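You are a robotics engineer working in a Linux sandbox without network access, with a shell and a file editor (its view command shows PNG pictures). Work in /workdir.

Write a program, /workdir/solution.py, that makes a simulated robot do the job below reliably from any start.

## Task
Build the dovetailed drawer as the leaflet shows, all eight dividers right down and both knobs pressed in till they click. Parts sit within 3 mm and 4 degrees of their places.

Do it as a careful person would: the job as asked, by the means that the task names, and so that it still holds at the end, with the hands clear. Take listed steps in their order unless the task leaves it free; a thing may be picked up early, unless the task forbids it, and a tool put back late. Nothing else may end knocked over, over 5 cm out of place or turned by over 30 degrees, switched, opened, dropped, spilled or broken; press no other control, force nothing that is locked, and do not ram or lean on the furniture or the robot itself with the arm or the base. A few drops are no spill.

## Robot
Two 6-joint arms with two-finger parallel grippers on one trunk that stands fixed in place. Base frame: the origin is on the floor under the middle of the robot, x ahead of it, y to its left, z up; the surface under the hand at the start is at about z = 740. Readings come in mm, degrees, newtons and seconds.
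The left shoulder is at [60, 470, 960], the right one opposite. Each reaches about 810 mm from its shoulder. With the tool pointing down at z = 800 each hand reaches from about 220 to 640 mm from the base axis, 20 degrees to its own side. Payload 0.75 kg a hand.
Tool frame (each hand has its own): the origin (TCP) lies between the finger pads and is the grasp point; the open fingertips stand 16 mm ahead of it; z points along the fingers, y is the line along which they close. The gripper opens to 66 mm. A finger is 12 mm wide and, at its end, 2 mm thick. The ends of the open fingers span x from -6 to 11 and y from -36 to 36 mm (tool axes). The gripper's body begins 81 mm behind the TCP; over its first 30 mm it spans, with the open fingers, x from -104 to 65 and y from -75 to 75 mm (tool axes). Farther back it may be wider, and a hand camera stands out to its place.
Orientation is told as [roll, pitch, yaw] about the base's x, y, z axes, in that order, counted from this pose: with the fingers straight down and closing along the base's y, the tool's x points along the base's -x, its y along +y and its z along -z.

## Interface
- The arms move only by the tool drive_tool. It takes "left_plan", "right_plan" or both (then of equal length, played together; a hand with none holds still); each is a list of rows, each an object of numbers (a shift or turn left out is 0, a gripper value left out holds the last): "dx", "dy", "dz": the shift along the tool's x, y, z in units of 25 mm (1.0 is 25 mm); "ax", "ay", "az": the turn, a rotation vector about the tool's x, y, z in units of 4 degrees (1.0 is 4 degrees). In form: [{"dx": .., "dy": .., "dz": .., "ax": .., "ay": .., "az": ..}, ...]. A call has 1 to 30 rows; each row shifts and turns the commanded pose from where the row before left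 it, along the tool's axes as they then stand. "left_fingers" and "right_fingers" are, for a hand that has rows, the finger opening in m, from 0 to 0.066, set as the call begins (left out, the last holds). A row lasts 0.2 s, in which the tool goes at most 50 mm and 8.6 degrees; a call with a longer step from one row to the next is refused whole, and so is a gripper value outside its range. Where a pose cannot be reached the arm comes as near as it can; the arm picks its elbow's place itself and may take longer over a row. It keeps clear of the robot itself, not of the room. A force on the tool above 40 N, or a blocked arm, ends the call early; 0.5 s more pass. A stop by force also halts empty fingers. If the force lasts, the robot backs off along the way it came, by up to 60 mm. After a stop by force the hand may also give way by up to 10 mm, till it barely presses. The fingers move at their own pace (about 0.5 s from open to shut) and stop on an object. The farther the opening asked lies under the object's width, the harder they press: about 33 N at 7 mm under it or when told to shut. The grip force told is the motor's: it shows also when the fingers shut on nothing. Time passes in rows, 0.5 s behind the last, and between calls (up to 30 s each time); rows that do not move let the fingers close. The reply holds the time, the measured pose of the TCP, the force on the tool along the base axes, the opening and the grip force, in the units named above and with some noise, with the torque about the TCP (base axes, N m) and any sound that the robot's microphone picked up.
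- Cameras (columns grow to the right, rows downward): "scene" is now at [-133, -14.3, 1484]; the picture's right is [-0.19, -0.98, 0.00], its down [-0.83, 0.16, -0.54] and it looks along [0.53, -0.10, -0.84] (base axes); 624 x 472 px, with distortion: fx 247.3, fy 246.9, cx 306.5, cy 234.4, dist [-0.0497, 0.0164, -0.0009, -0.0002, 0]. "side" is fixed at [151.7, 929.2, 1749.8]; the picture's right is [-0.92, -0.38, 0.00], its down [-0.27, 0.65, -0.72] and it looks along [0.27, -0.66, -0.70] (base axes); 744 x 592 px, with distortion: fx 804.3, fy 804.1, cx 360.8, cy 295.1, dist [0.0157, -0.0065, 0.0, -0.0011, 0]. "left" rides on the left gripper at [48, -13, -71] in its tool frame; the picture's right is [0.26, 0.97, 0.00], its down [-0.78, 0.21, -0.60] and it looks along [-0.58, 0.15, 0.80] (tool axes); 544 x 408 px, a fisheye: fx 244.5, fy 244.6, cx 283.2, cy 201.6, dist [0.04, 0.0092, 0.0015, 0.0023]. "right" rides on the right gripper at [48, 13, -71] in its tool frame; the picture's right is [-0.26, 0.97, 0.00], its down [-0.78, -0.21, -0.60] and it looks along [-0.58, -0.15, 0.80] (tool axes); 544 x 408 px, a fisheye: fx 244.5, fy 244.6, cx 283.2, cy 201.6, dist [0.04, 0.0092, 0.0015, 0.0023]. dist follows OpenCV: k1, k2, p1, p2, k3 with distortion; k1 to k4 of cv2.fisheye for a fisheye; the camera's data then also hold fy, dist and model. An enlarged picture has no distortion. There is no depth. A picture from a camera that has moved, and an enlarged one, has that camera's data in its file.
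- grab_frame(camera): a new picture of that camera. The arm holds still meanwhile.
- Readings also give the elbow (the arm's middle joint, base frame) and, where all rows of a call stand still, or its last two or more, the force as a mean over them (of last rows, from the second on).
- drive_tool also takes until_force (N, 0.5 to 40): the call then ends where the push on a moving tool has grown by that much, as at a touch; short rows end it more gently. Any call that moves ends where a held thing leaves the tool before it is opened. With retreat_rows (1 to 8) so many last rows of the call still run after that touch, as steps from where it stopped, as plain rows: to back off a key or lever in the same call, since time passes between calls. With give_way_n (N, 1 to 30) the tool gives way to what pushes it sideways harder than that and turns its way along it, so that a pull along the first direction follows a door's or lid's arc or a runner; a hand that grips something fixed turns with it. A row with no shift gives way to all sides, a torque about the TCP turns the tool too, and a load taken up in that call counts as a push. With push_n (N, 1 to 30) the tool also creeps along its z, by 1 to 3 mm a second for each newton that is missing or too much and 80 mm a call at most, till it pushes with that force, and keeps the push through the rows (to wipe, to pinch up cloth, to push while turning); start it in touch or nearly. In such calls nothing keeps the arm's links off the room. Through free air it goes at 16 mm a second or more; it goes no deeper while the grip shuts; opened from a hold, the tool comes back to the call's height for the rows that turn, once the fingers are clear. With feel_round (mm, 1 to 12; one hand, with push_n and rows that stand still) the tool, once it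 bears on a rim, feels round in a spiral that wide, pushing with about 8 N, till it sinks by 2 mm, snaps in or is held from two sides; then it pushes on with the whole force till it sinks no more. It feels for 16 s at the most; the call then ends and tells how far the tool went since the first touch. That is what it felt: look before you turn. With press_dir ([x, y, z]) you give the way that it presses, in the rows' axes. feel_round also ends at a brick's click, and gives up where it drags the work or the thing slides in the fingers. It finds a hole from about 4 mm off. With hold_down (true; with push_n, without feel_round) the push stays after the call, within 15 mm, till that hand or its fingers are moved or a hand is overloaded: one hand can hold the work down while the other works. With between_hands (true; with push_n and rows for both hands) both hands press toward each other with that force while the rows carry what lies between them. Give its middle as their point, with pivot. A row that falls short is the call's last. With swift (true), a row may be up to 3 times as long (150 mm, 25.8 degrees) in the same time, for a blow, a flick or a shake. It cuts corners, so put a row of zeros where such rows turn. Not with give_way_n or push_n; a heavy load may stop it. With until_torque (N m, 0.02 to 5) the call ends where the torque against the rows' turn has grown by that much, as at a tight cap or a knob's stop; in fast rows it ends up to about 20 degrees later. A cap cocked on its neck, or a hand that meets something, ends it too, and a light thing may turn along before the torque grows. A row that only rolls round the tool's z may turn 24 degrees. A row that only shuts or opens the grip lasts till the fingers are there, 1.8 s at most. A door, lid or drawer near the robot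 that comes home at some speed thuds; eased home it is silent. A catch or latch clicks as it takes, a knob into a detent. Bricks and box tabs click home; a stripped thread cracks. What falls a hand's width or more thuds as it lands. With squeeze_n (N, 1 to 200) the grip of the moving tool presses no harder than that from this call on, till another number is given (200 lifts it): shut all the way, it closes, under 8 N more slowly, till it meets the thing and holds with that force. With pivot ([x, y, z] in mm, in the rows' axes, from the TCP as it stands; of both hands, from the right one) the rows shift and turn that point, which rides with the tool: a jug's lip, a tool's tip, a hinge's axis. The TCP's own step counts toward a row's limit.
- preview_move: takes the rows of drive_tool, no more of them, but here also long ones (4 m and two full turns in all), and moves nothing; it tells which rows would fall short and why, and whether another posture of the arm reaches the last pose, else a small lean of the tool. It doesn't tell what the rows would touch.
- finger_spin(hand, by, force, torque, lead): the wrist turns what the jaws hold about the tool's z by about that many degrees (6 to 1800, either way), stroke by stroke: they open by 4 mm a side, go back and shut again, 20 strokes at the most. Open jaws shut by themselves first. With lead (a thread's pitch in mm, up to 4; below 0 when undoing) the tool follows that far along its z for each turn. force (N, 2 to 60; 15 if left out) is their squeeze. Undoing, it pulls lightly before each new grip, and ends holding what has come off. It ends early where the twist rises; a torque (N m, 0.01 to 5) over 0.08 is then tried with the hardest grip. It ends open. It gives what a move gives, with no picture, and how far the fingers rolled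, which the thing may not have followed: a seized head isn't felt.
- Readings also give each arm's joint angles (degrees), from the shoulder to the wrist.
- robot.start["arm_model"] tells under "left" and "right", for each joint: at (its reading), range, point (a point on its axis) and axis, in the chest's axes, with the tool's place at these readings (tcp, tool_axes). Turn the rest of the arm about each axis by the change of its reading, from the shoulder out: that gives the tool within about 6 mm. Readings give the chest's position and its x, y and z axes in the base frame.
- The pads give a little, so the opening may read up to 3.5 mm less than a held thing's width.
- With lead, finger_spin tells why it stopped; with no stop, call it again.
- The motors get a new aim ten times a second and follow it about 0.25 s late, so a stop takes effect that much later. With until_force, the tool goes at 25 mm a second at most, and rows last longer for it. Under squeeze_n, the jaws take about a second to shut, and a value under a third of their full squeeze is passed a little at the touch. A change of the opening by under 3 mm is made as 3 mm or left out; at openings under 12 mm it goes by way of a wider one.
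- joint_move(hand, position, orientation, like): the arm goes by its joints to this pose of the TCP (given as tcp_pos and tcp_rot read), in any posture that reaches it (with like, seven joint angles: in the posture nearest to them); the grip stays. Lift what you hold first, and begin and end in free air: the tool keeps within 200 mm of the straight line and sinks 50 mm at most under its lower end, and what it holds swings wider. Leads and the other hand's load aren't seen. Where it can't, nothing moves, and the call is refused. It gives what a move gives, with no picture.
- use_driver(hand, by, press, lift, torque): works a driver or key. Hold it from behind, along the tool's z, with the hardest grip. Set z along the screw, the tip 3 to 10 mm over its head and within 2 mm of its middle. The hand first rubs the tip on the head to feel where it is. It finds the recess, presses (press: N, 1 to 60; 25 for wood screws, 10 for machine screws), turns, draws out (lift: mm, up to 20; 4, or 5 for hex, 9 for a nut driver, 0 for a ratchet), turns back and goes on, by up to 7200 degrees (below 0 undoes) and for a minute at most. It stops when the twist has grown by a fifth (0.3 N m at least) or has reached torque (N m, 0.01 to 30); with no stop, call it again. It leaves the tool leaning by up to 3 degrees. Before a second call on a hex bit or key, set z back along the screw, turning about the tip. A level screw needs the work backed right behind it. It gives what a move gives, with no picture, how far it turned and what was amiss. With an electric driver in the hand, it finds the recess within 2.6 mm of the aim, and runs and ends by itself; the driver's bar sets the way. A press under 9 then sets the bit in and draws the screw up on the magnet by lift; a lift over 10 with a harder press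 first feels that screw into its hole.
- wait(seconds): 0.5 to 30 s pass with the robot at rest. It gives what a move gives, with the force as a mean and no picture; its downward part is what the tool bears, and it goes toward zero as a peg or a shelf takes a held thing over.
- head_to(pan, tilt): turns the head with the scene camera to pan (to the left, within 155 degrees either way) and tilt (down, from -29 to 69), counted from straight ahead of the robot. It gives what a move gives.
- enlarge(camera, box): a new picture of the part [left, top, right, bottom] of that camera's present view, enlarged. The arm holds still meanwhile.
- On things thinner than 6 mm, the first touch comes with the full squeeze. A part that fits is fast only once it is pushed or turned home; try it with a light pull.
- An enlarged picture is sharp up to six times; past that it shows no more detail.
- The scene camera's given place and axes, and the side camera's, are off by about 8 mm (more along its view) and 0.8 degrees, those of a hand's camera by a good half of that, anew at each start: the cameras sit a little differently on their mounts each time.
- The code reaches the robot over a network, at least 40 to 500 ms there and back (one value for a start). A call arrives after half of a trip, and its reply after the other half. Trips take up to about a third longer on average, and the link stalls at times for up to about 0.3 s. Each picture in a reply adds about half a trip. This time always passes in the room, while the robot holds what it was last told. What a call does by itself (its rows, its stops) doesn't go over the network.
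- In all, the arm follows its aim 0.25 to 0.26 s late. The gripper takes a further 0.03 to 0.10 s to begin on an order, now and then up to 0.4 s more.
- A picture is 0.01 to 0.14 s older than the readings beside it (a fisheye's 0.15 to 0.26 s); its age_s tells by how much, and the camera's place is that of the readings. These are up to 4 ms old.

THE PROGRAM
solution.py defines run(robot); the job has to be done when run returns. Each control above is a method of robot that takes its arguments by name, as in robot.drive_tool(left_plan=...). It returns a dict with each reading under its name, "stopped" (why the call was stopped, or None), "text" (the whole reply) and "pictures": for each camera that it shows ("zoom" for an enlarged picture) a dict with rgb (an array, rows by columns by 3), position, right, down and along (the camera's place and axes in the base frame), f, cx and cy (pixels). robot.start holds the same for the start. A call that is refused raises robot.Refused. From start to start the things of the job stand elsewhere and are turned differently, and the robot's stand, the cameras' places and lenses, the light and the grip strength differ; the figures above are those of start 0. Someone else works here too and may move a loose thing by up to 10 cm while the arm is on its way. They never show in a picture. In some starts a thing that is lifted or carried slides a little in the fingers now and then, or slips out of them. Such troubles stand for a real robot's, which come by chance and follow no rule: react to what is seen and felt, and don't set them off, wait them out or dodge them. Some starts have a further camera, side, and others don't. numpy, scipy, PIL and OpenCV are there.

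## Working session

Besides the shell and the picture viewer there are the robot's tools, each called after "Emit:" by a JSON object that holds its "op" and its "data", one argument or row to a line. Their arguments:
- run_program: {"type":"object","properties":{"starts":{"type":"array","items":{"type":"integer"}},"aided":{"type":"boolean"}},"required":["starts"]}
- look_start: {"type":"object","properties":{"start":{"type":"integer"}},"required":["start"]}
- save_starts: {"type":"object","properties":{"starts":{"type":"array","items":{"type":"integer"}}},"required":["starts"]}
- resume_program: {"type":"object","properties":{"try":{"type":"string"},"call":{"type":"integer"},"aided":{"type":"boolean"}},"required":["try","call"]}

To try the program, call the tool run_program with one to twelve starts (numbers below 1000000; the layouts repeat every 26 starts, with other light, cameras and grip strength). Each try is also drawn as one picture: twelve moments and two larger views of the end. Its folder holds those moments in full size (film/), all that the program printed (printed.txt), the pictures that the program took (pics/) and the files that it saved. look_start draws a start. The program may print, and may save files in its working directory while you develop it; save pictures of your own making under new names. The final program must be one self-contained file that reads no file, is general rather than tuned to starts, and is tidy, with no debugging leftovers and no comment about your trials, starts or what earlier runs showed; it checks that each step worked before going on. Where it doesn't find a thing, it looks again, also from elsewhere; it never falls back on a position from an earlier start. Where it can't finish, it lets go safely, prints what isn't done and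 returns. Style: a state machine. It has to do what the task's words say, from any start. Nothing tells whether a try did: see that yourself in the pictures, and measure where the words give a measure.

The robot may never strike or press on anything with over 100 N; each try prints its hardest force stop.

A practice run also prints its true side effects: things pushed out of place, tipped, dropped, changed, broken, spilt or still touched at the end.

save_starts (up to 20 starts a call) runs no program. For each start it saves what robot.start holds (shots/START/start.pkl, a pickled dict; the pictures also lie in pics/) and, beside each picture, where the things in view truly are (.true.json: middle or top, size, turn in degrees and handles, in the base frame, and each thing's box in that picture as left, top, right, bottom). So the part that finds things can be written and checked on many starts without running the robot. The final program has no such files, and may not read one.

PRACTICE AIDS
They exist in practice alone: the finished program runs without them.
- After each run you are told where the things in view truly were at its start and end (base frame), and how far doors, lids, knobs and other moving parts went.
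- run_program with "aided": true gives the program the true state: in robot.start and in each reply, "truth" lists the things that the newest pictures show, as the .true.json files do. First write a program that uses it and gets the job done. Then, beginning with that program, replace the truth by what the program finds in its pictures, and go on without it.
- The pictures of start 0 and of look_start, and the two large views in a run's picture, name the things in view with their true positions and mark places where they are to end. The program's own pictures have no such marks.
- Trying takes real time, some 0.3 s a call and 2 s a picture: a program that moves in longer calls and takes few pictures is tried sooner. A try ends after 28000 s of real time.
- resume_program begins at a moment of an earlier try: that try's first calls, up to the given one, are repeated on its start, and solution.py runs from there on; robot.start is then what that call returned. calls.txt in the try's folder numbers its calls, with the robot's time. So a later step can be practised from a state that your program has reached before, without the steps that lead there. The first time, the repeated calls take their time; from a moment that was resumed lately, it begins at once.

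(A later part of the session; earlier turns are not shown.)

```bash
cd /workdir/dev; cat i_build.py z_dev.py off.py
```

```text
# ---------------------------------------------------------------- the job

class Job:
    """A seat in the drawer, given in the bottom's frame, and the part that is to go there."""

    def __init__(self, name, kind, place):
        self.name, self.kind, self.place = name, kind, place
        self.part = self.grasp = self.origin = None
        self.troubles = self.mends = 0


def leaflet():
    """The seats in the leaflet's order. The face goes to the robot's right."""
    quarter, front = np.pi / 2, SHOULDER + THICKNESS["face"]
    return ([Job("the far side", "side", flat(SIDE_AT, 0, 0, quarter)),
             Job("the near side", "side", flat(-SIDE_AT, 0, 0, -quarter)),
             Job("the back", "back", flat(0, SHOULDER + THICKNESS["back"] / 2, 0, np.pi)),
             Job("the face", "face", flat(0, -SHOULDER - THICKNESS["face"] / 2, 0))]
            + [Job(f"knob {k + 1}", "knob", flat(x, -front, HOLE_HEIGHT, quarter)) for k, x in enumerate((HOLE_AT, -HOLE_AT))]
            + [Job(f"long divider {k + 1}", "long", flat(0, y, FLOOR)) for k, y in enumerate(LONG_AT)]
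            + [Job(f"short divider {k + 1}", "short", flat(x, 0, FLOOR, quarter)) for k, x in enumerate(SHORT_AT[::-1])])


class Builder:
    """The state machine: each state does a step, checks it, and returns the next state."""

    MOST_TROUBLES = 8
    SWAY = 2.5

    def __init__(self, robot):
        self.rig = Rig(robot)
        self.bench = Bench(self.rig)
        self.jobs, self.done, self.arm, self.drags = leaflet(), [], None, 0

    def step(self, state):
        try:
            return state()
        except Trouble as trouble:
            print(f"{self.job.name}: {trouble}")
            self.job.troubles += 1
            return None if state == self.give_up else self.recover if self.job.troubles <= self.MOST_TROUBLES else self.give_up

    # ---- helpers

    @property
    def job(self):
        return self.jobs[0] if self.jobs else self.done[-1]

    @property
    def seat(self):
        return self.bench.seat(self.job.kind, self.job.place) @ self.job.grasp.flip

    def use(self, arm):
        """Sends the other arm out of the way."""
        if self.arm not in (None, arm):
            self.arm.travel(self.arm.rest)
        self.arm = arm
        return arm

    def tool_for(self, shift=(0, 0, 0), pitch=0.0):
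        """The tool's pose at which the held part lies at its seat, shifted and pitched in the seat's axes."""
        return self.seat @ pose(shift, turn(EY * pitch)) @ inverse(self.arm.grip)

    def offset(self):
        """Where the part lies from its seat, in the seat's axes."""
        T = inverse(self.seat) @ self.job.part.T
        return np.r_[T[:3, 3], turn_of(T)]

    def end_heights(self):
        """How high the part's two ends stand over its seat."""
        half = self.job.part.solid.high[0]
        return carry(inverse(self.seat) @ self.job.part.T, [(-half, 0, 0), (half, 0, 0)])[:, 2]

    def move(self, shift, step=2.0, learning=0.0):
        """Moves the held part to a place near its seat; gives where it has got to."""
        self.arm.line(self.tool_for(shift), step, learning=learning)
        return self.offset()

    def home_in(self, via, shift, tolerance=0.5):
        self.arm.home_in(self.tool_for(via), self.tool_for(shift), tolerance)

    def look(self):
        """Looks at the held part and the drawer; gives where the part lies from its seat."""
        self.bench.look(self.arm, [self.job.part] + self.bench.built)
        return self.offset()

    def lower(self, heights, across=0.0):
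        """Slides the held part down in stages, and stops where it does not follow."""
        for height in heights:
            if self.move((0, across, height), 4)[2] > max(height, 0) + 6:
                raise Trouble("it sticks on the way down")

    # ---- making ready

    def begin(self):
        for arm in self.rig.arms:
            arm.jump(arm.rest)
        return self.survey

    def survey(self):
        for arm in self.rig.arms:
            if apart(arm.pose, arm.rest)[0] > 40:
                arm.travel(arm.rest)
        self.bench.survey()
        if self.arm and self.arm.held:
            return self.bring
        return self.choose if self.done else self.slide_bottom

    def slide_bottom(self):
        bottom, drag = self.bench.bottom, Sliding(self.bench).plan()
        if drag is None or self.drags >= 12:
            bottom.T = flat(*bottom.T[:3, 3], wrap(yaw_of(bottom.T), np.pi))
            return self.choose
        self.drags += 1
        start, end, expected = drag
        reach = {arm: max(np.linalg.norm((p - arm.chain.shoulder)[:2]) for p in (start, end)) for arm in self.rig.arms}
        arm = self.use(min(reach, key=lambda arm: reach[arm] - 25 * (arm is self.arm)))
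        outward = np.arctan2(*((start + end) / 2 - arm.chain.shoulder)[1::-1])
        axes = turn(EZ * outward) @ turn(-EY * np.arcsin(max(0, reach[arm] - 555) / 216)) @ DOWN
        touch = pose(start, axes) @ pose(-EZ * TIP)
        arm.travel(arm.overhead(touch), opening=0)
        self.bench.look(arm, [bottom])
        arm.line(lifted(touch, 12))
        arm.line(touch, 5, learning=0)
        arm.send([arm.aim] * 3, push_n=12)
        shares = np.linspace(0, 1, int(np.linalg.norm(end - start) / 8) + 3)[1:]
        arm.send([pose((end - start) * share) @ arm.aim for share in np.r_[shares, 1]], push_n=12)
        arm.back_off(EZ * 100)
        bottom.T = expected
        self.bench.locate([bottom], 60)
        return self.slide_bottom

    # ---- fetching a part

    def choose(self):
        if not self.jobs:
            return self.inspect
        job, bench, options = self.job, self.bench, []
        for part in bench.bodies:
            if part.kind == job.kind and part not in bench.built:
                grasp = Grasp.plan(self.rig.arms, part, bench.seat(job.kind, job.place), bench.bodies)
                options += [(grasp, part)] if grasp else []
        if not options:
            raise Trouble("no hand can take such a part")
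        job.grasp, job.part = min(options, key=lambda option: option[0].cost)
        return self.reach

    def reach(self):
        part, grasp = self.job.part, self.job.grasp
        arm = self.use(grasp.arm)
        arm.travel(arm.overhead(part.T @ grasp.hold), grasp.opening)
        arm.jump(arm.planned)
        self.bench.look(arm, [part])
        return self.take

    def take(self):
        arm, part, grasp = self.arm, self.job.part, self.job.grasp
        above = part.T[2, 3] + part.solid.high[2] + 6 - arm.lowest(part.T @ grasp.hold)
        arm.line(lifted(part.T @ grasp.hold, above), 10, learning=0.7)
        self.bench.look(arm, doubts={part: leeway(np.array([1.5, 0.5, 0]), np.array([0, 0, 0.3]))}, need=part)
        arm.line(part.T @ grasp.hold, 6)
        arm.set_fingers(0)
        if not -4.5 < arm.opening - THICKNESS[part.kind] < 1.5:
            raise Trouble("the fingers have missed it")
        self.job.origin = part.T
        self.bench.take_out(part)
        arm.held, arm.grip = part, inverse(grasp.hold)
        arm.line(arm.overhead(arm.pose), 12)
        self.bench.look(arm)
        return self.bring

    def bring(self):
        arm, kind = self.arm, self.job.kind
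        shift = dict(side=-20 * EY, knob=-30 * EX, back=-10 * EY, face=-10 * EY).get(kind, np.zeros(3))
        arm.travel(arm.overhead(self.tool_for(shift)))
        self.look()
        return dict(side=self.push_side, back=self.slide_board, face=self.slide_board, knob=self.start_knob,
                    long=self.slide_divider, short=self.slide_divider)[kind]

    # ---- fitting it

    def push_side(self):
        self.move((0, -16, 9), 10, 0.3)
        self.look()
        self.home_in((0, -15, 7), (0, -11, 2), 0.7)
        self.move((0, -9, -1.2), 1.5)
        self.move((0, 5, -1.2))
        along, across, height = self.look()[:3]
        if abs(along) > 2.2 or across < -1.8 or height > 1.5:
            raise Trouble("it is not home on the tongue")
        return self.release

    def slide_board(self):
        """The board goes down a little outside its place, as it would catch on the bottom's edge."""
        self.move((0, -7, WALL + 9), 6, 0.3)
        self.look()
        self.home_in((0, -7, WALL + 9), (0, -3.5, WALL + 2))
        self.move((0, -1, WALL - 7), 1.5)
        self.look()
        if self.end_heights().max() > WALL - 2.5:
            raise Trouble("it stands on the tails")
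        gap = (inverse(self.seat) @ self.bench.bottom.T)[1, 3] - SHOULDER - self.job.part.solid.high[1]
        self.lower((30, 5, -2), min(0, gap) - 2)
        self.move((0, 2, -2), 1)
        self.look()
        if self.end_heights().max() > 3:
            raise Trouble("it is not down")
        return self.release

    def slide_divider(self):
        """One end goes first while the wrist sways, so that each end finds its groove under a light load."""
        arm, rim = self.arm, WALL - FLOOR
        lead = np.sign((self.seat[:3, 3] - arm.chain.shoulder) @ self.seat[:3, 0]) * (-1) ** (self.job.troubles // 2)

        def swayed(along, sway, height):
            T = self.tool_for((along * lead, 0, rim + height), lead * 5 / self.job.part.solid.high[0])
            wrist = T[:3, 3] - arm.chain.palm * T[:3, 2]
            return about(wrist, self.seat[:3, 0] * sway * self.SWAY / (wrist[2] - TABLE - WALL)) @ T

        arm.line(swayed(-2, -1, 14), 6)
        self.look()
        arm.home_in(swayed(-2, -1, 14), swayed(-0.6, -1, 8), 0.8)
        for k, height in enumerate(range(5, -14, -3)):
            arm.line(swayed(np.interp(height, (-2, 2), (1.2, -0.6)), (-1) ** k, height), 1.0, learning=0)
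            if self.offset()[2] > rim + height + 9:
                raise Trouble("it stands on the rim")
        self.look()
        if self.end_heights().max() > rim - 4:
            raise Trouble("one end stands on the rim")
        self.lower((14, -3))
        self.look()
        if self.end_heights().max() > 4:
            raise Trouble("it is not down")
        return self.release

    def start_knob(self):
        self.move((-22, 0, 5), 10, 0.3)
        for _ in range(2):
            self.look()
            self.home_in((-21, 0, 2), (-13, 0, 0))
        self.move((0, 0, 0), 1.5)
        offset = self.look()
        if offset[0] < -5 or np.hypot(*offset[1:3]) > 2:
            raise Trouble("the peg has missed the hole")
        return self.release

    def release(self):
        arm, job = self.arm, self.job
        arm.set_fingers(job.grasp.release)
        arm.held, job.part.place = None, job.place @ job.grasp.flip
        self.bench.built.append(job.part)
        arm.line(arm.overhead(arm.pose), 10)
        return self.check

    def check(self):
        job = self.job
        doubt = leeway(np.array([5, 0.5, 0.5]), 1) if job.kind == "knob" else leeway(np.array([1, 1, 3]), np.array([0, 1.5, 0.4]))
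        job.part.T = self.seat
        self.bench.look(self.arm, self.bench.built, {job.part: doubt}, job.part)
        print('checked',self.offset()*D6,self.end_heights())
        if job.kind != "knob":
            job.part.T = flat(*job.part.T[:2, 3], self.seat[2, 3], yaw_of(job.part.T))
        elif self.offset()[0] < -0.7:
            return self.pinch_knob
        self.done.append(self.jobs.pop(0))
        return self.choose

    def pinch_knob(self):
        """One finger goes inside the face and one behind the knob, so that the drawer isn't pushed along."""
        arm, knob = self.arm, self.job.part
        inner, outer = THICKNESS["face"], self.offset()[0] + knob.solid.low[0]
        holds = [self.seat @ pose(((inner + outer) / 2, 0, -6), turn(EX * tilt * DEG) @ turn(EZ * yaw) @ DOWN) @ pose((-2.5, 0, -TIP))
                 for yaw in (np.pi / 2, -np.pi / 2) for tilt in (0, -10, 10, -20, 20)]
        hold = min(holds, key=lambda T: arm.strain(lifted(T, 50)) + 10 * (1 + T[2, 2]))
        arm.travel(arm.overhead(hold), 66)
        self.bench.look(arm, self.bench.built)
        arm.line(hold, 6)
        arm.set_fingers(0, 6)
        print('pinch',arm.opening)
        arm.set_fingers(66)
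        arm.line(arm.overhead(hold), 10)
        return self.check

    # ---- ending, and getting out of trouble

    def inspect(self):
        self.use(None)
        return None

    def withdraw(self):
        """Takes the hand, with what it holds, out of the work the way it came."""
        arm = self.arm
        if arm.held and not -4.5 < arm.opening - THICKNESS[arm.held.kind] < 1.5:
            self.bench.groups.append([arm.held])
            arm.held = None
        if not arm.held:
            arm.set_fingers(min(arm.opening + 12, 66) if 3 < arm.opening and self.rig.reply[arm.hand + "_finger_force"] > 5 else arm.opening)
        elif self.job.kind in ("side", "knob") and np.linalg.norm(self.offset()[:3]) < 20:
            arm.line(pose(-16 * self.seat[:3, 1 if self.job.kind == "side" else 0]) @ arm.pose, 3, learning=0)
        arm.line(arm.overhead(arm.pose), 6, learning=0)
        arm.jump(arm.planned)

    def recover(self):
        if self.arm:
            self.withdraw()
            if self.arm.held and self.job.troubles % 3:
                return self.bring
        return self.survey

    def give_up(self):
        print("Not done: " + ", ".join(job.name for job in self.jobs))
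        return None


def run(robot):
    builder = Builder(robot)
    state = builder.begin
    while state:
        state = builder.step(state)

# ================================================================ dev harness
import pickle,time,io,os,traceback
np.set_printoptions(precision=1,suppress=True,linewidth=200,floatmode='fixed',sign=' ')
D6=np.array([1,1,1,1/DEG,1/DEG,1/DEG])
class Proxy:
    def __init__(s,robot,n): s.r,s.n,s.start,s.Refused=robot,n,robot.start,robot.Refused
    def __getattr__(s,k):
        f=getattr(s.r,k)
        def g(**a):
            s.n+=1; r=f(**a)
            if r.get('stopped'): print('   STOP',s.n,r['stopped'])
            for key in r:
                if 'sound' in key or 'heard' in key: print('   SOUND',s.n,key,r[key])
            return r
        return g
import builtins
_LOG=open('log.txt','w') if __name__!='__main__' and 'load' not in globals() else None
def print(*a,**k):
    if _LOG: builtins.print(*a,**k,file=_LOG,flush=True)
    else: builtins.print(*a,**k)
def _shared():
    d={('solid',k):v for k,v in SOLIDS.items()}
    d.update({('cls',k):v for k,v in globals().items() if isinstance(v,type) and v.__module__==__name__})
    d.update({('f',k):v for k,v in FINGERS.items()}); d.update({('palm',0):PALM,('link',0):LINK,('deck',0):DECK})
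    return d
def dump(state,robot,name):
    ids={id(v):k for k,v in _shared().items()}; ids[id(robot)]=('robot',0)
    class P(pickle.Pickler):
        def persistent_id(s,o):
            if isinstance(o,np.ndarray) and o.ndim==3 and o.size>1e5: return ('big',0)
            return ids.get(id(o))
    with open(name,'wb') as f: P(f).dump(state)
def undump(f,robot):
    d=_shared(); d['robot',0]=robot; d['big',0]=None
    class U(pickle.Unpickler):
        def persistent_load(s,k): return d[tuple(k)]
    return U(f).load()
def draw(view,fit):
    im=np.clip(view.rgb,0,255).astype(np.uint8)[:,:,::-1].copy()
    for e in fit.edges:
        if e.view is view:
            for (u,v),s in zip(view.pixels(e.points()),e.support()):
                cv2.circle(im,(int(u*16),int(v*16)),12,(0,255,0) if s>.5 else (255,255,0) if s>.2 else (0,0,255),-1,cv2.LINE_AA,4)
    return im
CUR={}
def status():
    b=CUR.get('b'); o=''
    try:
        if b.arm and b.arm.held: o=' off '+str(b.offset()*D6)
    except Exception: pass
    return o
_look=Bench.look
def look(self,arm,*a,**k):
    T0,G0,t=arm.pose,arm.grip,time.time(); n=self.rig.robot.n
    if DUMP_LOOKS: dump((self,arm,a,k),self.rig.robot,f'lk_{n:04d}.pkl')
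    try: fit=_look(self,arm,*a,**k)
    except Trouble as e: print('  look',n,'FAILED',e); raise
    part=CUR['b'].jobs[0].part if CUR['b'].jobs else None
    print('  look',n,'corr',twist(T0,arm.pose)*D6,'sup',' '.join('%.2f'%fit.support(view=v)[0] for v in fit.views),*(['part %.2f/%d'%fit.support([part])] if part else []),*(['grip',twist(np.eye(4),arm.grip@inverse(G0))*D6] if arm.held else []),status(),'%.0fs'%(time.time()-t))
    ims=[draw(v,fit) for v in fit.views]; h=ims[0].shape[0]
    cv2.imwrite(f'L_{n:04d}.jpg',np.hstack([cv2.resize(i,(i.shape[1]*h//i.shape[0],h),interpolation=cv2.INTER_AREA) for i in ims]),[1,88])
    return fit
Bench.look=look
_follow=Arm.follow
def follow(self,path,*a,**k):
    q0=self.q
    try: _follow(self,path,*a,**k)
    finally:
        with open('moves.txt','a') as f: f.write(repr((self.rig.robot.n,self.hand,k.get('learning',.3)>0,self.held.kind if self.held else '',[np.round(v/DEG,3).tolist() for v in (q0,path[-1],self.q,self.chain.joints(self.aim),self.heading*DEG)]))+'\n')
        if VERBOSE: print('  move',self.rig.robot.n,self.hand[0],len(path),'miss',twist(self.calibration.tool(path[-1]),self.pose)*D6,'F',self.force.round(),'w',self.opening,status())
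Arm.follow=follow
VERBOSE=True; DUMP_LOOKS=True; RESUME=None; STOP=lambda b,state:False; PATCH=lambda b,state:state
def run(robot):
    t=time.time()
    if RESUME:
        robot=Proxy(robot,RESUME[1]); state=undump(io.BytesIO(RESUME[0]),robot); b=state.__self__
        CUR["b"]=b; state=PATCH(b,state)
    else:
        robot=Proxy(robot,0); b=Builder(robot); state=b.begin
    CUR['b']=b
    while state and not STOP(b,state):
        dump(state,robot,f'ck_{robot.n:04d}_{state.__name__}.pkl')
        print(f'[{robot.n}] {state.__name__}',b.jobs[0].name if b.jobs else '','t=%.0f real=%.0f'%(b.rig.reply['t'],time.time()-t))
        if state.__name__=='reach':
            g=b.job.grasp; print('  grasp',g.arm.hand,'tilt %.0f at %.0f open %.0f/%.0f cost %.1f'%(np.arcsin(g.hold[0,2])/DEG,carry(g.hold,(2.5,0,TIP))[0],g.opening,g.release,g.cost))
        try: state=b.step(state) if hasattr(b,'step') else state()
        except Exception:
            print(traceback.format_exc()[-900:]); builtins.print(traceback.format_exc()[-400:]); break
    print('END real %.0f'%(time.time()-t)); builtins.print('END real %.0f left %d troubles %s'%(time.time()-t,len(b.jobs),[j.troubles for j in b.done+b.jobs[:1]]))
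import pickle,json,glob,time,sys,os
for _f in sorted(glob.glob('/workdir/dev/[a-y]_*.py')): exec(compile(open(_f).read(),_f,'exec'))
np.set_printoptions(precision=2,suppress=True,linewidth=200,floatmode='fixed',sign=' ')
def load(path):
    p=pickle.load(open(path+'.pkl','rb')) if os.path.exists(path+'.pkl') else json.load(open(path+'.json'))
    p['rgb']=cv2.imread(path+'.png')[:,:,::-1].copy(); return p
def start(n): return pickle.load(open(f'/workdir/shots/{n%26}/start.pkl','rb'))
def truth_things(n):
    th={}
    for f in glob.glob(f'/workdir/shots/{n%26}/pics/*.true.json'):
        for t in json.load(open(f))['things']: th[(t['name'],tuple(t['centre']))]=t
    return list(th.values())
def truth_bodies(n):
    out=[];L=[];S=[];K=[]
    for t in truth_things(n):
        x,y,_=t['centre'];a=t['yaw']*DEG;nm=t['name']
        if 'bottom' in nm: out.append(Body('bottom',flat(x,y,740,a)))
        elif 'side' in nm: out.append(Body('side',flat(x,y,740,a-np.pi/2)))
        elif 'back' in nm: out.append(Body('back',flat(x,y,740,a)))
        elif 'face' in nm: out.append(Body('face',flat(x,y,740,a)))
        elif 'long' in nm: L.append((x,y,a))
        elif 'short' in nm: S.append((x,y,a))
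        elif 'knob' in nm: K.append((x,y,a))
    for G,h,k,n_ in((L,'long_holder','long',3),(S,'short_holder','short',5)):
        G=np.array(G); c=G.mean(0); d=G[np.argmax(G[:,1])]-G[np.argmin(G[:,1])]; a=np.arctan2(-d[0],d[1])
        H=flat(c[0],c[1],740,a); out.append(Body(h,H))
        out+=[Body(k,H@pose((0,(i-(n_-1)/2)*35,8))) for i in range(n_)]
    c=np.mean(K,0); H=flat(c[0],c[1],740,c[2]+np.pi/2); out.append(Body('tray',H))
    out+=[Body('knob',H@pose((7.8,s*30,20))) for s in(-1,1)]
    return out
def draw(view,fit=None,bodies=None,scale=1,crop=None):
    im=np.clip(view.rgb,0,255).astype(np.uint8)[:,:,::-1].copy()
    if scale!=1: im=cv2.resize(im,None,fx=scale,fy=scale,interpolation=cv2.INTER_CUBIC)
    if fit is not None: es=[e for e in fit.edges if e.view is view]
    else:
        es=[e for e in(Edges(view,b,bodies,4) for b in bodies) if len(e)]
        for e in es: e.search(4)
    for e in es:
        uv=(view.pixels(e.points())+.5)*scale-.5
        for (u,v),s in zip(uv,e.support()):
            cv2.circle(im,(int(u*16),int(v*16)),14,(0,255,0) if s>.5 else (255,255,0) if s>.2 else (0,0,255),-1,cv2.LINE_AA,4)
    return im
def montage(ims,cols,w=None,out='/workdir/pics/m.png'):
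    if w: ims=[cv2.resize(i,None,fx=w/i.shape[1],fy=w/i.shape[1],interpolation=cv2.INTER_AREA) for i in ims]
    w=max(i.shape[1] for i in ims); rows=[]
    for k in range(0,len(ims),cols):
        r=ims[k:k+cols]; h=max(i.shape[0] for i in r)
        r=[cv2.copyMakeBorder(i,0,h-i.shape[0],0,w-i.shape[1],0) for i in r]+[np.zeros((h,w,3),np.uint8)]*(cols-len(r)); rows.append(np.hstack(r))
    cv2.imwrite(out,np.vstack(rows))
def plot(series,size=(460,330),title=''):
    im=np.full((size[1],size[0],3),255,np.uint8); P=np.vstack([np.c_[x,y] for x,y,*_ in series]); lo,hi=P.min(0),P.max(0); hi=hi+1e-9
    f=lambda x,y:np.c_[40+(np.array(x)-lo[0])/(hi[0]-lo[0])*(size[0]-50),size[1]-25-(np.array(y)-lo[1])/(hi[1]-lo[1])*(size[1]-45)].astype(np.int32)
    for (x,y,*o),c in zip(series,[(200,0,0),(0,0,220),(0,150,0),(0,140,200),(150,0,150),(90,90,90)]*5):
        p=f(x,y)
        if not o: cv2.polylines(im,[p],False,c,1,cv2.LINE_AA)
        for q in p: cv2.circle(im,tuple(map(int,q)),2,c,-1)
    for t,at in((title,(60,14)),('%.2f'%lo[0],(35,size[1]-6)),('%.2f'%hi[0],(size[0]-50,size[1]-6)),('%.2f'%lo[1],(0,size[1]-25)),('%.2f'%hi[1],(0,25))): cv2.putText(im,t,at,0,.42,(0,0,0),1)
    return im
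_draw=draw
exec(open('/workdir/dev/z_dev.py').read().split('CUR={}')[0]); draw=_draw
np.set_printoptions(precision=2,suppress=True,linewidth=200,floatmode='fixed',sign=' ')
def pic_files(d):
    calls=[int(l.split()[0]) for l in open(d+'/calls.txt') if 'grab_frame' in l or 'enlarge' in l]
    fs=sorted(glob.glob(d+'/pics/*.png'),key=lambda f:int(os.path.basename(f).split('_')[0]))
    return dict(zip(calls[::-1],fs[::-1]))
class Replay:
    """serves the pictures of a run from call n+1 on"""
    def __init__(s,d,n): s.d,s.n=d,n
    def pic(s):
        s.n+=1; f=pic_files(s.d)[s.n]; p=load(f[:-4]); p['position']=p.get('position'); return {'pictures':{f[:-4].split('_')[-1]:p}}
    def grab_frame(s,camera): return s.pic()
    def enlarge(s,camera,box): return s.pic()
def look_at(d,n):
    r=Replay(d,n); bench,arm,a,k=undump(open(f'{d}/lk_{n:04d}.pkl','rb'),r); return bench,arm,a,k
def checkpoint(f):
    return undump(open(f,'rb'),Replay(os.path.dirname(f),int(os.path.basename(f).split('_')[1])))
```

```bash
cd /workdir; sed -n 1,175p runs/030_start1/log.txt | cut -c1-190 | grep -v "^  move.*w 66\|^  move.* w 0\." | sed -n 20,170p
```

```text
  look 47 corr [ 0.2 -0.1 -0.3  0.0  0.0 -0.0] sup 0.69 part 0.56/363 grip [-0.1  0.1 -0.8 -0.3  0.2  0.1]  off [-208.6  -48.3   77.5    0.5   -0.0  -90.4] 2s
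[48] bring the far side t=100 real=121
  move 49 r 23 miss [ 0.1 -0.6 -1.1 -0.1  0.0 -0.2] F [-18.0 -14.0  -2.0] w 11.2  off [ -0.7 -20.1  78.8   0.0   0.1  -0.2]
  look 49 corr [ 1.0 -0.3  1.5  0.2 -1.0 -0.1] sup 0.68 0.78 part 0.71/689 grip [-0.1 -0.1  0.1  0.3 -0.1 -0.0]  off [ -0.8 -21.9  80.4  -1.2  -0.2  -0.4] 4s
[51] push_side the far side t=107 real=131
  move 52 r 8 miss [ 0.0  0.2 -0.9 -0.3 -0.4  0.1] F [ 5.0  3.0  3.0] w 11.2  off [ -0.1 -16.2   8.0  -0.4   0.3   0.1]
  look 52 corr [ 0.7 -0.6 -1.7  0.3 -0.0  0.1] sup 0.68 0.78 part 0.75/722 grip [ 0.1 -0.1  0.2 -0.1  0.3  0.1]  off [ -0.7 -17.2   6.1  -0.3   0.3   0.1] 3s
  move 55 r 6 miss [-0.6 -0.5 -1.6 -0.4  0.1 -0.0] F [20.0 16.0 -5.0] w 11.2  off [ -0.8 -10.3   0.3   0.1   0.4  -0.0]
  move 56 r 7 miss [ 0.6 -0.3 -0.2  0.2 -0.1  0.2] F [20.0 14.0 -5.0] w 11.2  off [ -0.1 -11.6   1.9  -0.1  -0.2   0.2]
  move 57 r 3 miss [ 1.2 -0.4  1.6  0.3 -0.3  0.2] F [20.0 14.0 -5.0] w 11.2  off [ -0.1 -10.3   0.5  -0.3  -0.3   0.2]
  move 58 r 8 miss [ 2.3 -1.6  1.5  0.2 -0.6  0.0] F [19.0 13.0 -6.0] w 11.2  off [-1.4  2.3  0.4 -0.6 -0.2  0.0]
  look 58 corr [ 0.6 -0.0 -0.5  0.0 -0.1 -0.1] sup 0.66 0.76 part 0.76/579 grip [-0.1  0.0 -0.1  0.1  0.0  0.0]  off [-1.3 -2.8 -0.1 -0.7 -0.2 -0.4] 4s
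the far side: it is not home on the tongue
[60] recover the far side t=122 real=153
  move 61 r 7 miss [-1.0  0.3  0.8  0.3  0.4  0.0] F [-18.0 -13.0   2.0] w 11.2  off [ -0.7 -17.5   0.9  -0.3  -0.5  -0.4]
  move 62 r 14 miss [ 1.8 -1.2 -0.6  0.1 -0.2  0.2] F [ 1.0  1.0 -6.0] w 11.2  off [ -1.8 -19.4  80.2  -0.5  -0.6  -0.2]
[63] bring the far side t=131 real=162
  move 64 r 5 miss [ 0.0 -1.3 -0.7 -0.3  0.1 -0.1] F [-19.0 -15.0  -1.0] w 11.2  off [ -1.5 -19.9  79.2   0.1   0.3  -0.1]
  look 64 corr [ 0.4  0.1  0.3 -0.1 -0.2  0.0] sup 0.68 0.77 part 0.71/689 grip [-0.1  0.0 -0.1  0.1 -0.0 -0.0]  off [ -1.9 -20.9  79.6  -0.2   0.4  -0.2] 2s
[66] push_side the far side t=133 real=166
  move 67 r 8 miss [-0.0 -0.7 -0.4 -0.3 -0.1  0.3] F [ 5.0  3.0  3.0] w 11.2  off [ -0.9 -15.9   8.5  -0.0   0.3   0.3]
  look 67 corr [ 1.0 -0.4 -1.3  0.2  0.0  0.0] sup 0.67 0.79 part 0.75/721 grip [ 0.1 -0.0  0.2 -0.1  0.2  0.1]  off [ -1.4 -17.1   7.0   0.1   0.3   0.3] 3s
  move 70 r 6 miss [-0.7 -0.5 -1.0 -0.2  0.0  0.1] F [18.0 14.0 -6.0] w 11.2  off [ -0.6 -10.3   0.9   0.0   0.2   0.1]
  move 71 r 7 miss [-0.7 -0.5 -0.7  0.1 -0.1 -0.3] F [19.0 15.0 -6.0] w 11.2  off [ -0.4 -10.5   1.3  -0.1  -0.1  -0.3]
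  move 72 r 3 miss [ 0.7 -0.8  1.7  0.2 -0.1 -0.2] F [18.0 13.0 -5.0] w 11.2  off [-0.6 -9.9  0.6 -0.1 -0.2 -0.2]
  move 73 r 8 miss [ 1.8 -1.4  1.6  0.3 -0.3 -0.0] F [17.0 14.0 -6.0] w 11.2  off [-1.2  3.0  0.6 -0.3 -0.3 -0.0]
  look 73 corr [ 0.5 -0.4 -0.4 -0.0 -0.1 -0.0] sup 0.66 0.75 part 0.76/579 grip [-0.0  0.0 -0.1  0.1 -0.1  0.0]  off [-1.7 -3.6  0.2 -0.5 -0.3 -0.5] 3s
the far side: it is not home on the tongue
[75] recover the far side t=148 real=179
  move 76 r 7 miss [-0.9  0.1  1.3 -0.1 -0.0 -0.0] F [-17.0 -13.0   2.0] w 11.2  off [ -1.7 -18.7   1.4  -0.5  -0.2  -0.6]
  move 77 r 14 miss [-1.4  0.2 -0.3  0.0 -0.0 -0.1] F [-1.0 -1.0 -7.0] w 11.2  off [ -1.4 -17.4  80.1  -0.5  -0.2  -0.7]
[78] bring the far side t=157 real=184
  move 79 r 5 miss [-0.5 -1.7 -1.6 -0.5 -0.1 -0.1] F [-18.0 -14.0  -1.0] w 11.2  off [ -2.1 -19.6  78.2  -0.1   0.5  -0.1]
  look 79 corr [ 0.2  0.1  0.0 -0.1 -0.2 -0.0] sup 0.67 0.77 part 0.70/690 grip [-0.1  0.0 -0.1  0.1  0.0 -0.0]  off [ -2.6 -20.0  78.3  -0.3   0.6  -0.3] 3s
[81] push_side the far side t=159 real=188
  move 82 r 8 miss [-0.2 -0.3 -0.1 -0.1 -0.2  0.1] F [ 4.0  2.0  3.0] w 11.2  off [ -0.3 -15.9   8.9  -0.2   0.1   0.1]
  look 82 corr [ 0.9 -0.3 -1.2  0.2 -0.0  0.1] sup 0.68 0.79 part 0.75/717 grip [ 0.1 -0.0  0.1 -0.1  0.2  0.1]  off [ -0.6 -17.0   7.5  -0.1   0.1   0.2] 3s
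  move 85 r 6 miss [-0.3  0.1 -0.9 -0.0 -0.0  0.1] F [18.0 14.0 -6.0] w 11.2  off [  0.0 -10.7   1.0  -0.0   0.0   0.1]
  move 86 r 7 miss [-0.2 -0.7 -0.1  0.1  0.1 -0.1] F [18.0 15.0 -5.0] w 11.2  off [ -0.7 -10.8   1.9   0.1  -0.1  -0.1]
  move 87 r 3 miss [ 0.5 -0.3  1.5  0.2 -0.1 -0.1] F [17.0 14.0 -5.0] w 11.2  off [-0.2 -9.6  0.4 -0.1 -0.1 -0.1]
  move 88 r 8 miss [ 2.8 -1.0  1.1  0.1 -0.3 -0.2] F [18.0 13.0 -6.0] w 11.2  off [-0.9  1.9 -0.1 -0.3 -0.1 -0.2]
  look 88 corr [ 0.1  0.1 -0.2 -0.1 -0.1 -0.0] sup 0.68 0.75 part 0.76/579 grip [-0.1  0.0 -0.1  0.1  0.0 -0.0]  off [-0.9 -1.5 -0.2 -0.4  0.0 -0.6] 3s
[90] release the far side t=174 real=201
  move 92 r 5 miss [ 0.3  0.2  1.9  0.2  0.1  0.1] F [-1.0 -1.0 -6.0] w 34.3 
[92] check the far side t=180 real=204
  look 92 corr [ 0.4 -0.2 -0.3 -0.0 -0.1 -0.0] sup 0.74 0.77 part 0.82/647  2s
checked [-0.9 -0.9  0.1 -0.0  0.0 -0.6] [ 0.1  0.0]
[94] choose the near side t=180 real=206
[94] reach the near side t=180 real=206
  grasp left tilt 0 at 20 open 34/26 cost 1.1
  move 95 r 27 miss [ 0.7  0.4  1.3  0.2 -0.1 -0.0] F [-8.0  3.0 -6.0] w 34.3 
  move 97 l 46 miss [-0.0 -0.6  1.0 -0.0 -0.0 -0.1] F [-11.0  10.0   0.0] w 34.0 
  look 98 corr [-2.5 -4.9  0.2 -6.8  1.5 -2.0] sup 0.68 0.71 part 0.69/578  3s
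[100] take the near side t=200 real=218
  move 101 l 4 miss [ 0.2 -0.5  0.9 -0.1 -0.2 -0.1] F [-11.0  10.0   1.0] w 34.0 
  look 101 corr [-0.5 -0.8 -0.2  0.1 -0.1  0.1] sup 0.71 part 0.68/336  1s
  move 103 l 5 miss [-0.3  0.1  0.4  0.1 -0.1  0.1] F [ 4.0 -3.0  4.0] w 34.0 
  move 105 l 7 miss [ 1.3 -0.5  0.3  0.1  0.1 -0.1] F [-2.0  2.0 -7.0] w 11.2  off [-159.4  228.6   80.4   -0.3    0.1  -96.7]
  look 105 corr [-0.8 -1.0  0.2  0.1  0.1  0.1] sup 0.69 part 0.60/342 grip [ 0.5  0.1 -0.6  0.1  0.6  0.0]  off [-157.3  228.0   81.4    0.0    0.7  -96.7] 2s
[106] bring the near side t=211 real=226
  move 107 l 26 miss [-0.0 -0.6 -0.6  0.1  0.0 -0.1] F [-5.0 19.0 -2.0] w 11.2  off [  0.5 -20.0  79.4  -0.0   0.1  -0.1]
  look 107 corr [ 1.4 -3.3 -2.9  0.1  1.2  0.0] sup 0.83 0.67 part 0.79/612 grip [ 0.1  0.1 -0.2 -0.2  0.2 -0.1]  off [  1.4 -18.2  76.9  -1.1   0.4  -0.4] 2s
[109] push_side the near side t=218 real=233
  move 110 l 7 miss [-0.9  2.2 -4.0  0.4  0.1  0.1] F [ 2.0 -7.0  2.0] w 11.2  off [ -2.6 -17.0   5.1  -0.1   0.4   0.1]
  look 110 corr [ 0.4 -0.7 -0.4 -0.0 -0.0  0.0] sup 0.80 0.86 part 0.80/501 grip [-0.0  0.0  0.2  0.1 -0.1  0.0]  off [ -1.9 -15.9   4.5  -0.2   0.3   0.2] 3s
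  move 113 l 6 miss [ 0.1 -0.6  0.3 -0.0  0.0  0.2] F [-5.0 17.0  2.0] w 11.2  off [  0.7 -11.0   2.3  -0.0  -0.0   0.2]
  move 114 l 3 miss [-0.7 -1.0  2.1 -0.1  0.1  0.1] F [-5.0 17.0  2.0] w 11.2  off [ 1.1 -9.9  0.8 -0.1 -0.1  0.1]
  move 115 l 7 miss [-4.0 -2.4  1.9 -0.2  0.0 -0.2] F [-9.0 19.0  3.0] w 11.2  off [ 2.4  0.9  0.6 -0.1 -0.2 -0.2]
  look 115 corr [ 0.3 -0.4  0.2  0.1  0.0  0.1] sup 0.81 0.85 part 0.81/574 grip [ 0.1  0.0  0.0  0.1 -0.2 -0.1]  off [ 1.4 -0.4  0.7 -0.1 -0.3 -0.2] 2s
[117] release the near side t=230 real=243
  move 119 l 5 miss [ 0.2 -1.0  0.9 -0.3 -0.2 -0.2] F [-0.0  4.0 -7.0] w 26.4 
[119] check the near side t=235 real=245
  look 119 corr [ 0.0 -0.6  1.2  0.1  0.5 -0.0] sup 0.84 0.81 part 0.82/598  2s
checked [ 1.4  0.2  1.2 -0.0 -0.4  0.0] [ 0.6  1.7]
[121] choose the back t=235 real=248
[121] reach the back t=235 real=249
  grasp left tilt 0 at 20 open 38/38 cost 0.4
  move 122 l 24 miss [ 0.4 -2.1  1.3 -0.1  0.1 -0.1] F [-16.0   4.0   0.0] w 38.3 
  look 123 corr [-3.0 -0.6 -0.4  0.5  0.1  0.1] sup 0.78 0.75 part 0.85/822  3s
[125] take the back t=245 real=254
  move 126 l 2 miss [ 1.1  0.1 -0.1 -0.0 -0.1 -0.1] F [ 5.0 -2.0  3.0] w 38.3 
  look 126 corr [-0.2  0.0  0.1  0.0  0.1 -0.0] sup 0.78 part 0.82/431  1s
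  move 128 l 6 miss [ 0.1  0.2  2.0 -0.1 -0.2  0.2] F [ 4.0 -1.0  4.0] w 38.3 
  move 130 l 7 miss [-0.4  0.3 -2.5  0.1  0.5 -0.3] F [-2.0 -0.0 -8.0] w 15.5  off [-234.1 -276.7   77.5   -0.0   -0.5    3.1]
  look 130 corr [ 0.1 -0.1  0.9 -0.1  0.0  0.1] sup 0.70 part 0.66/469 grip [-0.8  0.0  1.0  0.1 -0.3  0.2]  off [-235.2 -276.5   77.5    0.2   -0.2    3.0] 1s
[131] bring the back t=255 real=262
  move 132 l 19 miss [-0.4 -0.4 -2.0  0.2  0.4  0.0] F [-8.0 13.0 -2.0] w 15.5  off [ 0.7 -9.8 77.9 -0.3 -0.4  0.0]
  look 132 corr [ 0.7 -0.9 -0.3  0.3 -0.1  0.1] sup 0.72 0.82 part 0.74/695 grip [-0.1  0.0  0.1  0.1 -0.2  0.1]  off [ 0.5 -9.2 77.6 -0.5 -0.1  0.1] 3s
[134] slide_board the back t=261 real=268
  move 135 l 3 miss [-0.7  0.5 -0.8  0.2  0.1 -0.1] F [-1.0  1.0  1.0] w 15.5  off [ 0.8 -7.7 64.1 -0.2 -0.1 -0.1]
  look 135 corr [ 0.1  0.5 -0.1  0.0  0.0  0.1] sup 0.74 0.82 part 0.75/700 grip [-0.0  0.0  0.0 -0.0 -0.1  0.0]  off [ 0.6 -8.2 64.0 -0.2 -0.0  0.0] 3s
  move 138 l 7 miss [-1.1 -0.7 -0.7 -0.1  0.2  0.0] F [-7.0 10.0 -1.0] w 15.5  off [ 1.2 -2.8 57.3  0.1 -0.2  0.0]
  move 139 l 8 miss [-1.6 -0.6  0.4 -0.1  0.0  0.2] F [-6.0  9.0  1.0] w 15.5  off [ 1.6 -3.0 58.4  0.1 -0.0  0.2]
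  move 140 l 8 miss [ 0.3 -0.6  0.3 -0.2 -0.0  0.1] F [-7.0 10.0  1.0] w 15.5  off [-0.3 -2.8 58.3  0.2  0.0  0.1]
  move 141 l 7 miss [ 1.6  0.0  2.1 -0.1 -0.0  0.0] F [-7.0 12.0  2.0] w 15.5  off [-1.6 -0.9 51.1  0.1  0.0  0.0]
  look 141 corr [-0.2 -0.4  0.1  0.1  0.0  0.0] sup 0.73 0.78 part 0.76/687 grip [-0.6  0.0  0.2  0.1  2.1 -0.1]  off [-1.2 -0.6 50.4  0.1 -2.1  0.1] 3s
the back: it stands on the tails
[143] recover the back t=276 real=282
  move 144 l 7 miss [ 0.9 -0.0 -1.6 -0.0 -0.1 -0.3] F [-1.0  0.0 -9.0] w 15.5  off [-2.2 -0.5 83.7  0.1 -2.0 -0.2]
[145] bring the back t=281 real=285
  move 146 l 5 miss [-0.1  0.7 -1.6  0.3  0.0 -0.1] F [ 10.0 -14.0  -3.0] w 15.5  off [  0.1 -10.9  78.4  -0.3  -0.0  -0.1]
  look 146 corr [-0.0  0.0  0.2 -0.0  0.0  0.1] sup 0.72 0.82 part 0.73/685 grip [ 0.1 -0.0 -0.0  0.0 -0.0  0.0]  off [  1.1 -11.0  78.7  -0.3  -0.0  -0.0] 3s
[148] slide_board the back t=283 real=289
  move 149 l 3 miss [-0.1  1.1 -0.7  0.2  0.0 -0.0] F [-7.0 10.0  0.0] w 15.5  off [ 0.1 -8.3 64.3 -0.2 -0.0 -0.0]
  look 149 corr [ 0.2 -0.4  0.3  0.1  0.0  0.1] sup 0.72 0.82 part 0.74/686 grip [-0.0 -0.0 -0.0  0.0 -0.0 -0.0]  off [-0.1 -8.0 64.6 -0.3 -0.1  0.1] 3s
  move 152 l 7 miss [ 0.0 -0.2 -0.3  0.1  0.2  0.0] F [-8.0 13.0  1.0] w 15.5  off [ 0.2 -3.4 57.6 -0.1 -0.2  0.0]
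  move 153 l 7 miss [ 0.9 -0.1  3.9 -0.2  0.0  0.2] F [-8.0 14.0  6.0] w 15.5  off [-0.9 -0.8 52.9  0.2 -0.0  0.2]
  look 153 corr [ 0.0 -0.3  0.2  0.0  0.0 -0.0] sup 0.68 0.77 part 0.70/688 grip [ 0.2  0.0  0.0  0.1 -1.3 -0.3]  off [-0.4 -0.8 53.5  0.2  1.3  0.4] 3s
the back: it stands on the tails
[155] recover the back t=293 real=300
  move 156 l 6 miss [ 0.6  0.7 -2.8  0.1 -0.0 -0.1] F [-1.0  0.0 -9.0] w 15.5  off [-1.0 -1.5 80.3  0.1  1.3  0.3]
[157] bring the back t=298 real=303
  move 158 l 5 miss [-0.4 -1.6 -1.5  0.1 -0.1  0.2] F [  9.0 -14.0  -4.0] w 15.5  off [ 0.3 -8.6 78.5 -0.1  0.1  0.2]
  look 158 corr [ 0.0  0.3  0.3 -0.1  0.0  0.0] sup 0.71 0.82 part 0.72/691 grip [-0.0 -0.0 -0.0 -0.2  0.2  0.0]  off [-1.0 -8.9 78.7 -0.2 -0.1  0.2] 3s
[160] slide_board the back t=300 real=307
  move 161 l 3 miss [-0.6  0.1  0.3  0.3  0.0 -0.1] F [ 2.0 -2.0  2.0] w 15.5  off [ 0.6 -7.3 65.3 -0.3  0.0 -0.1]
  look 161 corr [-0.3 -0.1  0.0 -0.0 -0.0  0.1] sup 0.74 0.82 part 0.75/696 grip [ 0.2 -0.0 -0.1  0.0 -0.1  0.0]  off [ 1.0 -7.2 65.4 -0.2  0.1  0.0] 3s
  move 164 l 7 miss [-1.0  0.1 -0.4  0.2  0.2  0.0] F [-7.0 11.0  0.0] w 15.5  off [ 1.1 -3.8 57.5 -0.2 -0.2  0.0]
  move 165 l 8 miss [ 0.4 -0.7  0.2 -0.4 -0.1  0.2] F [-5.0  8.0  0.0] w 15.5  off [-0.5 -2.5 58.2  0.4  0.1  0.2]
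  move 166 l 8 miss [ 0.0  0.3 -1.6 -0.0  0.1  0.2] F [-8.0 12.0  0.0] w 15.5  off [ 0.0 -3.9 56.4  0.0 -0.1  0.2]
  move 167 l 8 miss [-0.5 -0.0  1.5 -0.1  0.1 -0.4] F [-6.0 11.0 -0.0] w 15.5  off [ 0.6 -3.2 59.5  0.1 -0.1 -0.4]
  move 168 l 8 miss [-0.5  0.2  0.2  0.1  0.2  0.0] F [-8.0 12.0 -0.0] w 15.5  off [ 0.7 -3.8 58.1 -0.1 -0.2  0.0]
  move 169 l 7 miss [-0.1 -0.9 -0.2  0.1  0.1  0.0] F [-7.0 12.0  0.0] w 15.5  off [ 0.2 -0.2 48.8 -0.1 -0.1  0.0]
  look 169 corr [ 0.2 -0.1  0.3  0.0  0.0  0.1] sup 0.70 0.79 part 0.73/694 grip [ 0.1 -0.0 -0.0  0.2 -0.9 -0.1]  off [-0.7 -0.3 49.4  0.0  0.8  0.1] 3s
  move 172 l 5 miss [ 0.7  0.0 -0.4  0.3  0.0 -0.3] F [-3.0  2.0  3.0] w 15.5  off [-0.7 -3.6 29.6 -0.3  0.0 -0.3]
  move 173 l 7 miss [ 1.0 -0.6  0.4  0.1 -0.0 -0.3] F [ 3.0 -4.0  2.0] w 15.5  off [-1.0 -2.8  5.4 -0.1  0.1 -0.3]
  move 174 l 2 miss [ 1.3 -0.0  1.5  0.2  0.0 -0.2] F [-1.0  1.0  4.0] w 15.5  off [-1.3 -3.5 -0.5 -0.2 -0.0 -0.2]
  move 175 l 6 miss [ 2.3  0.5  1.2  0.2  0.1  0.0] F [-8.0 15.0  3.0] w 15.5  off [-2.3  1.4 -0.9 -0.2 -0.1  0.0]
  look 175 corr [-0.1  0.0 -0.1 -0.0 -0.0  0.0] sup 0.76 0.83 part 0.79/567 grip [ 0.2  0.0 -0.1  0.0 -0.2  0.2]  off [-0.8 -0.5 -0.7 -0.2  0.2 -0.1] 3s
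[177] release the back t=330 real=339
  move 179 l 6 miss [ 0.1 -2.2  2.7 -0.3 -0.1 -0.1] F [ 2.0 -2.0 -5.0] w 37.6 
[179] check the back t=336 real=343
  look 179 corr [-0.2  0.2  0.7 -0.0  0.0  0.1] sup 0.75 0.82 part 0.79/641  3s
checked [-0.5 -1.0 -0.4 -0.0  0.1 -0.0] [-0.2 -0.6]
[181] choose the face t=336 real=346
[181] reach the face t=336 real=347
  grasp right tilt 0 at 20 open 40/40 cost 0.4
  move 182 l 24 miss [ 0.8 -1.8  1.9  0.2 -0.4 -0.1] F [-9.0 -3.0 -6.0] w 37.6 
  move 183 r 13 miss [ 0.1 -0.4  3.1  0.2 -0.1  0.0] F [-9.0  0.0  2.0] w 40.3 
  look 184 corr [ 0.5 -0.6 -3.1  1.6  0.3  0.1] sup 0.67 0.73 part 0.70/1003  3s
[186] take the face t=349 real=356
  move 187 r 2 miss [ 0.2 -0.4  0.7  0.1 -0.4 -0.1] F [ 4.0 -1.0  4.0] w 40.3 
  look 187 corr [-0.1  0.2  1.5 -0.8 -0.0  0.0] sup 0.67 part 0.63/435  1s
  move 189 r 6 miss [ 0.5  0.6  1.0 -0.3  0.2 -0.0] F [ 2.0  0.0  4.0] w 40.3 
  move 191 r 7 miss [-0.6  0.8 -3.5  0.2  0.3  0.2] F [-2.0  0.0 -8.0] w 17.5  off [  93.0 -398.7   76.9   -0.7    0.4 -165.8]
  look 191 corr [ 0.1  0.2 -0.4 -0.3 -0.0  0.0] sup 0.69 part 0.57/439 grip [ 0.2 -0.2  1.3 -0.4 -0.6 -0.0]  off [  93.4 -398.5   75.4    0.1    0.6 -165.7] 1s
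```

```bash
cd /workdir; grep -n "^\[" runs/030_start2/log.txt | sed -n 10,60p | tr '\n' ';' | cut -c1-1500; echo; grep -n "sticks" runs/030_start2/log.txt; awk '/checked/' runs/030_start[023]/log.txt; n=$(grep -n "sticks" runs/030_start2/log.txt | head -1 | cut -d: -f1); sed -n "$((n-12)),$((n+6))p" runs/030_start2/log.txt | cut -c1-190
```

```text
29:[44] push_side the far side t=94 real=119;39:[55] release the far side t=112 real=142;41:[57] check the far side t=117 real=145;44:[59] choose the near side t=117 real=148;45:[59] reach the near side t=117 real=148;50:[65] take the near side t=136 real=163;56:[71] bring the near side t=145 real=169;59:[74] push_side the near side t=151 real=175;66:[82] release the near side t=162 real=185;68:[84] check the near side t=166 real=187;71:[86] choose the back t=166 real=189;72:[86] reach the back t=166 real=190;76:[90] take the back t=174 real=195;82:[96] bring the back t=183 real=202;85:[100] slide_board the back t=193 real=210;94:[109] recover the back t=206 real=224;96:[111] bring the back t=211 real=226;99:[114] slide_board the back t=213 real=230;108:[123] recover the back t=227 real=243;110:[125] bring the back t=231 real=247;114:[128] recover the back t=233 real=251;116:[130] survey the back t=236 real=253;

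107:the back: it sticks on the way down
checked [ 0.1  0.7  0.7 -0.0  0.2 -0.3] [ 1.0  0.4]
checked [ 1.3 -0.5  0.6 -0.0 -0.4  0.5] [ 0.1  1.2]
checked [-1.2 -0.9  0.2 -0.0  0.0 -0.9] [ 0.3  0.2]
checked [ 1.1 -1.0  1.5 -0.0 -0.2  0.3] [ 1.2  1.8]
checked [-0.1  0.2 -0.1 -0.0  0.1 -0.1] [ 0.0 -0.3]
  move 110 l 7 miss [-0.6 -0.6 -2.6  0.4  0.1 -0.5] F [ 0.0  1.0 -8.0] w 15.7  off [ 0.6  0.1 82.7 -0.3 -2.3 -0.3]
[111] bring the back t=211 real=226
  move 112 l 5 miss [ 0.5  0.6 -2.6  0.2  0.3 -0.0] F [  9.0 -13.0  -4.0] w 15.7  off [ -0.3 -10.8  77.3  -0.2  -0.3  -0.0]
  look 112 corr [-0.6 -0.5 -0.8  0.1 -0.2  0.0] sup 0.70 0.87 part 0.77/390 grip [ 0.0 -0.0  0.0  0.0 -0.3  0.0]  off [  1.0 -10.2  76.4  -0.3  -0.4  -0.1] 2s
[114] slide_board the back t=213 real=230
  move 115 l 3 miss [ 0.2  1.6 -0.7  0.3  0.1  0.0] F [-0.0  2.0  2.0] w 15.7  off [-0.0 -8.9 64.3 -0.3 -0.1  0.0]
  look 115 corr [-0.5 -0.5 -1.0  0.1 -0.3  0.1] sup 0.74 0.87 part 0.78/385 grip [-0.1  0.0  0.1  0.0  0.0 -0.0]  off [ 0.2 -8.4 63.3 -0.4  0.2  0.1] 3s
  move 118 l 7 miss [ 0.3 -0.5  0.8 -0.1  0.1  0.2] F [-7.0 11.0  1.0] w 15.7  off [-0.3 -3.0 58.7  0.1 -0.1  0.2]
  move 119 l 7 miss [ 0.3 -0.6  3.4 -0.1 -0.1  0.1] F [-7.0 15.0  5.0] w 15.7  off [-0.4 -0.4 52.5  0.1  0.1  0.1]
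  look 119 corr [-0.1 -0.6 -1.0  0.1 -0.2  0.1] sup 0.73 0.78 part 0.78/385 grip [ 0.2 -0.0 -0.0  0.0 -0.2  0.1]  off [ 0.3 -0.6 51.5 -0.1  0.1  0.0] 2s
  move 122 l 5 miss [ 0.1 -1.7  3.7 -0.5 -0.4 -0.1] F [ 2.0 -3.0  5.0] w 15.7  off [-0.5 -1.2 33.9  0.5  0.4 -0.1]
  move 123 l 7 miss [ 3.0 -2.6 12.7 -0.8 -0.9 -0.0] F [-1.0  4.0 19.0] w 15.7  off [-3.8 -0.1 18.1  0.8  0.9 -0.0]
the back: it sticks on the way down
[123] recover the back t=227 real=243
  move 124 l 13 miss [ -2.7   2.6 -11.1   1.4   0.9  -0.0] F [  1.0   1.0 -13.0] w 15.7  off [-0.3 -3.8 70.9 -0.6  0.1 -0.1]
[125] bring the back t=231 real=247
  move 126 l 5 miss [ -2.5   3.5 -10.6   1.2   1.0   0.0] F [  9.0 -15.0  -9.0] w 15.7  off [  3.3 -14.4  69.0  -1.2  -1.0   0.0]
  look 126 FAILED the bottom is not where it should be
the back: the bottom is not where it should be
```

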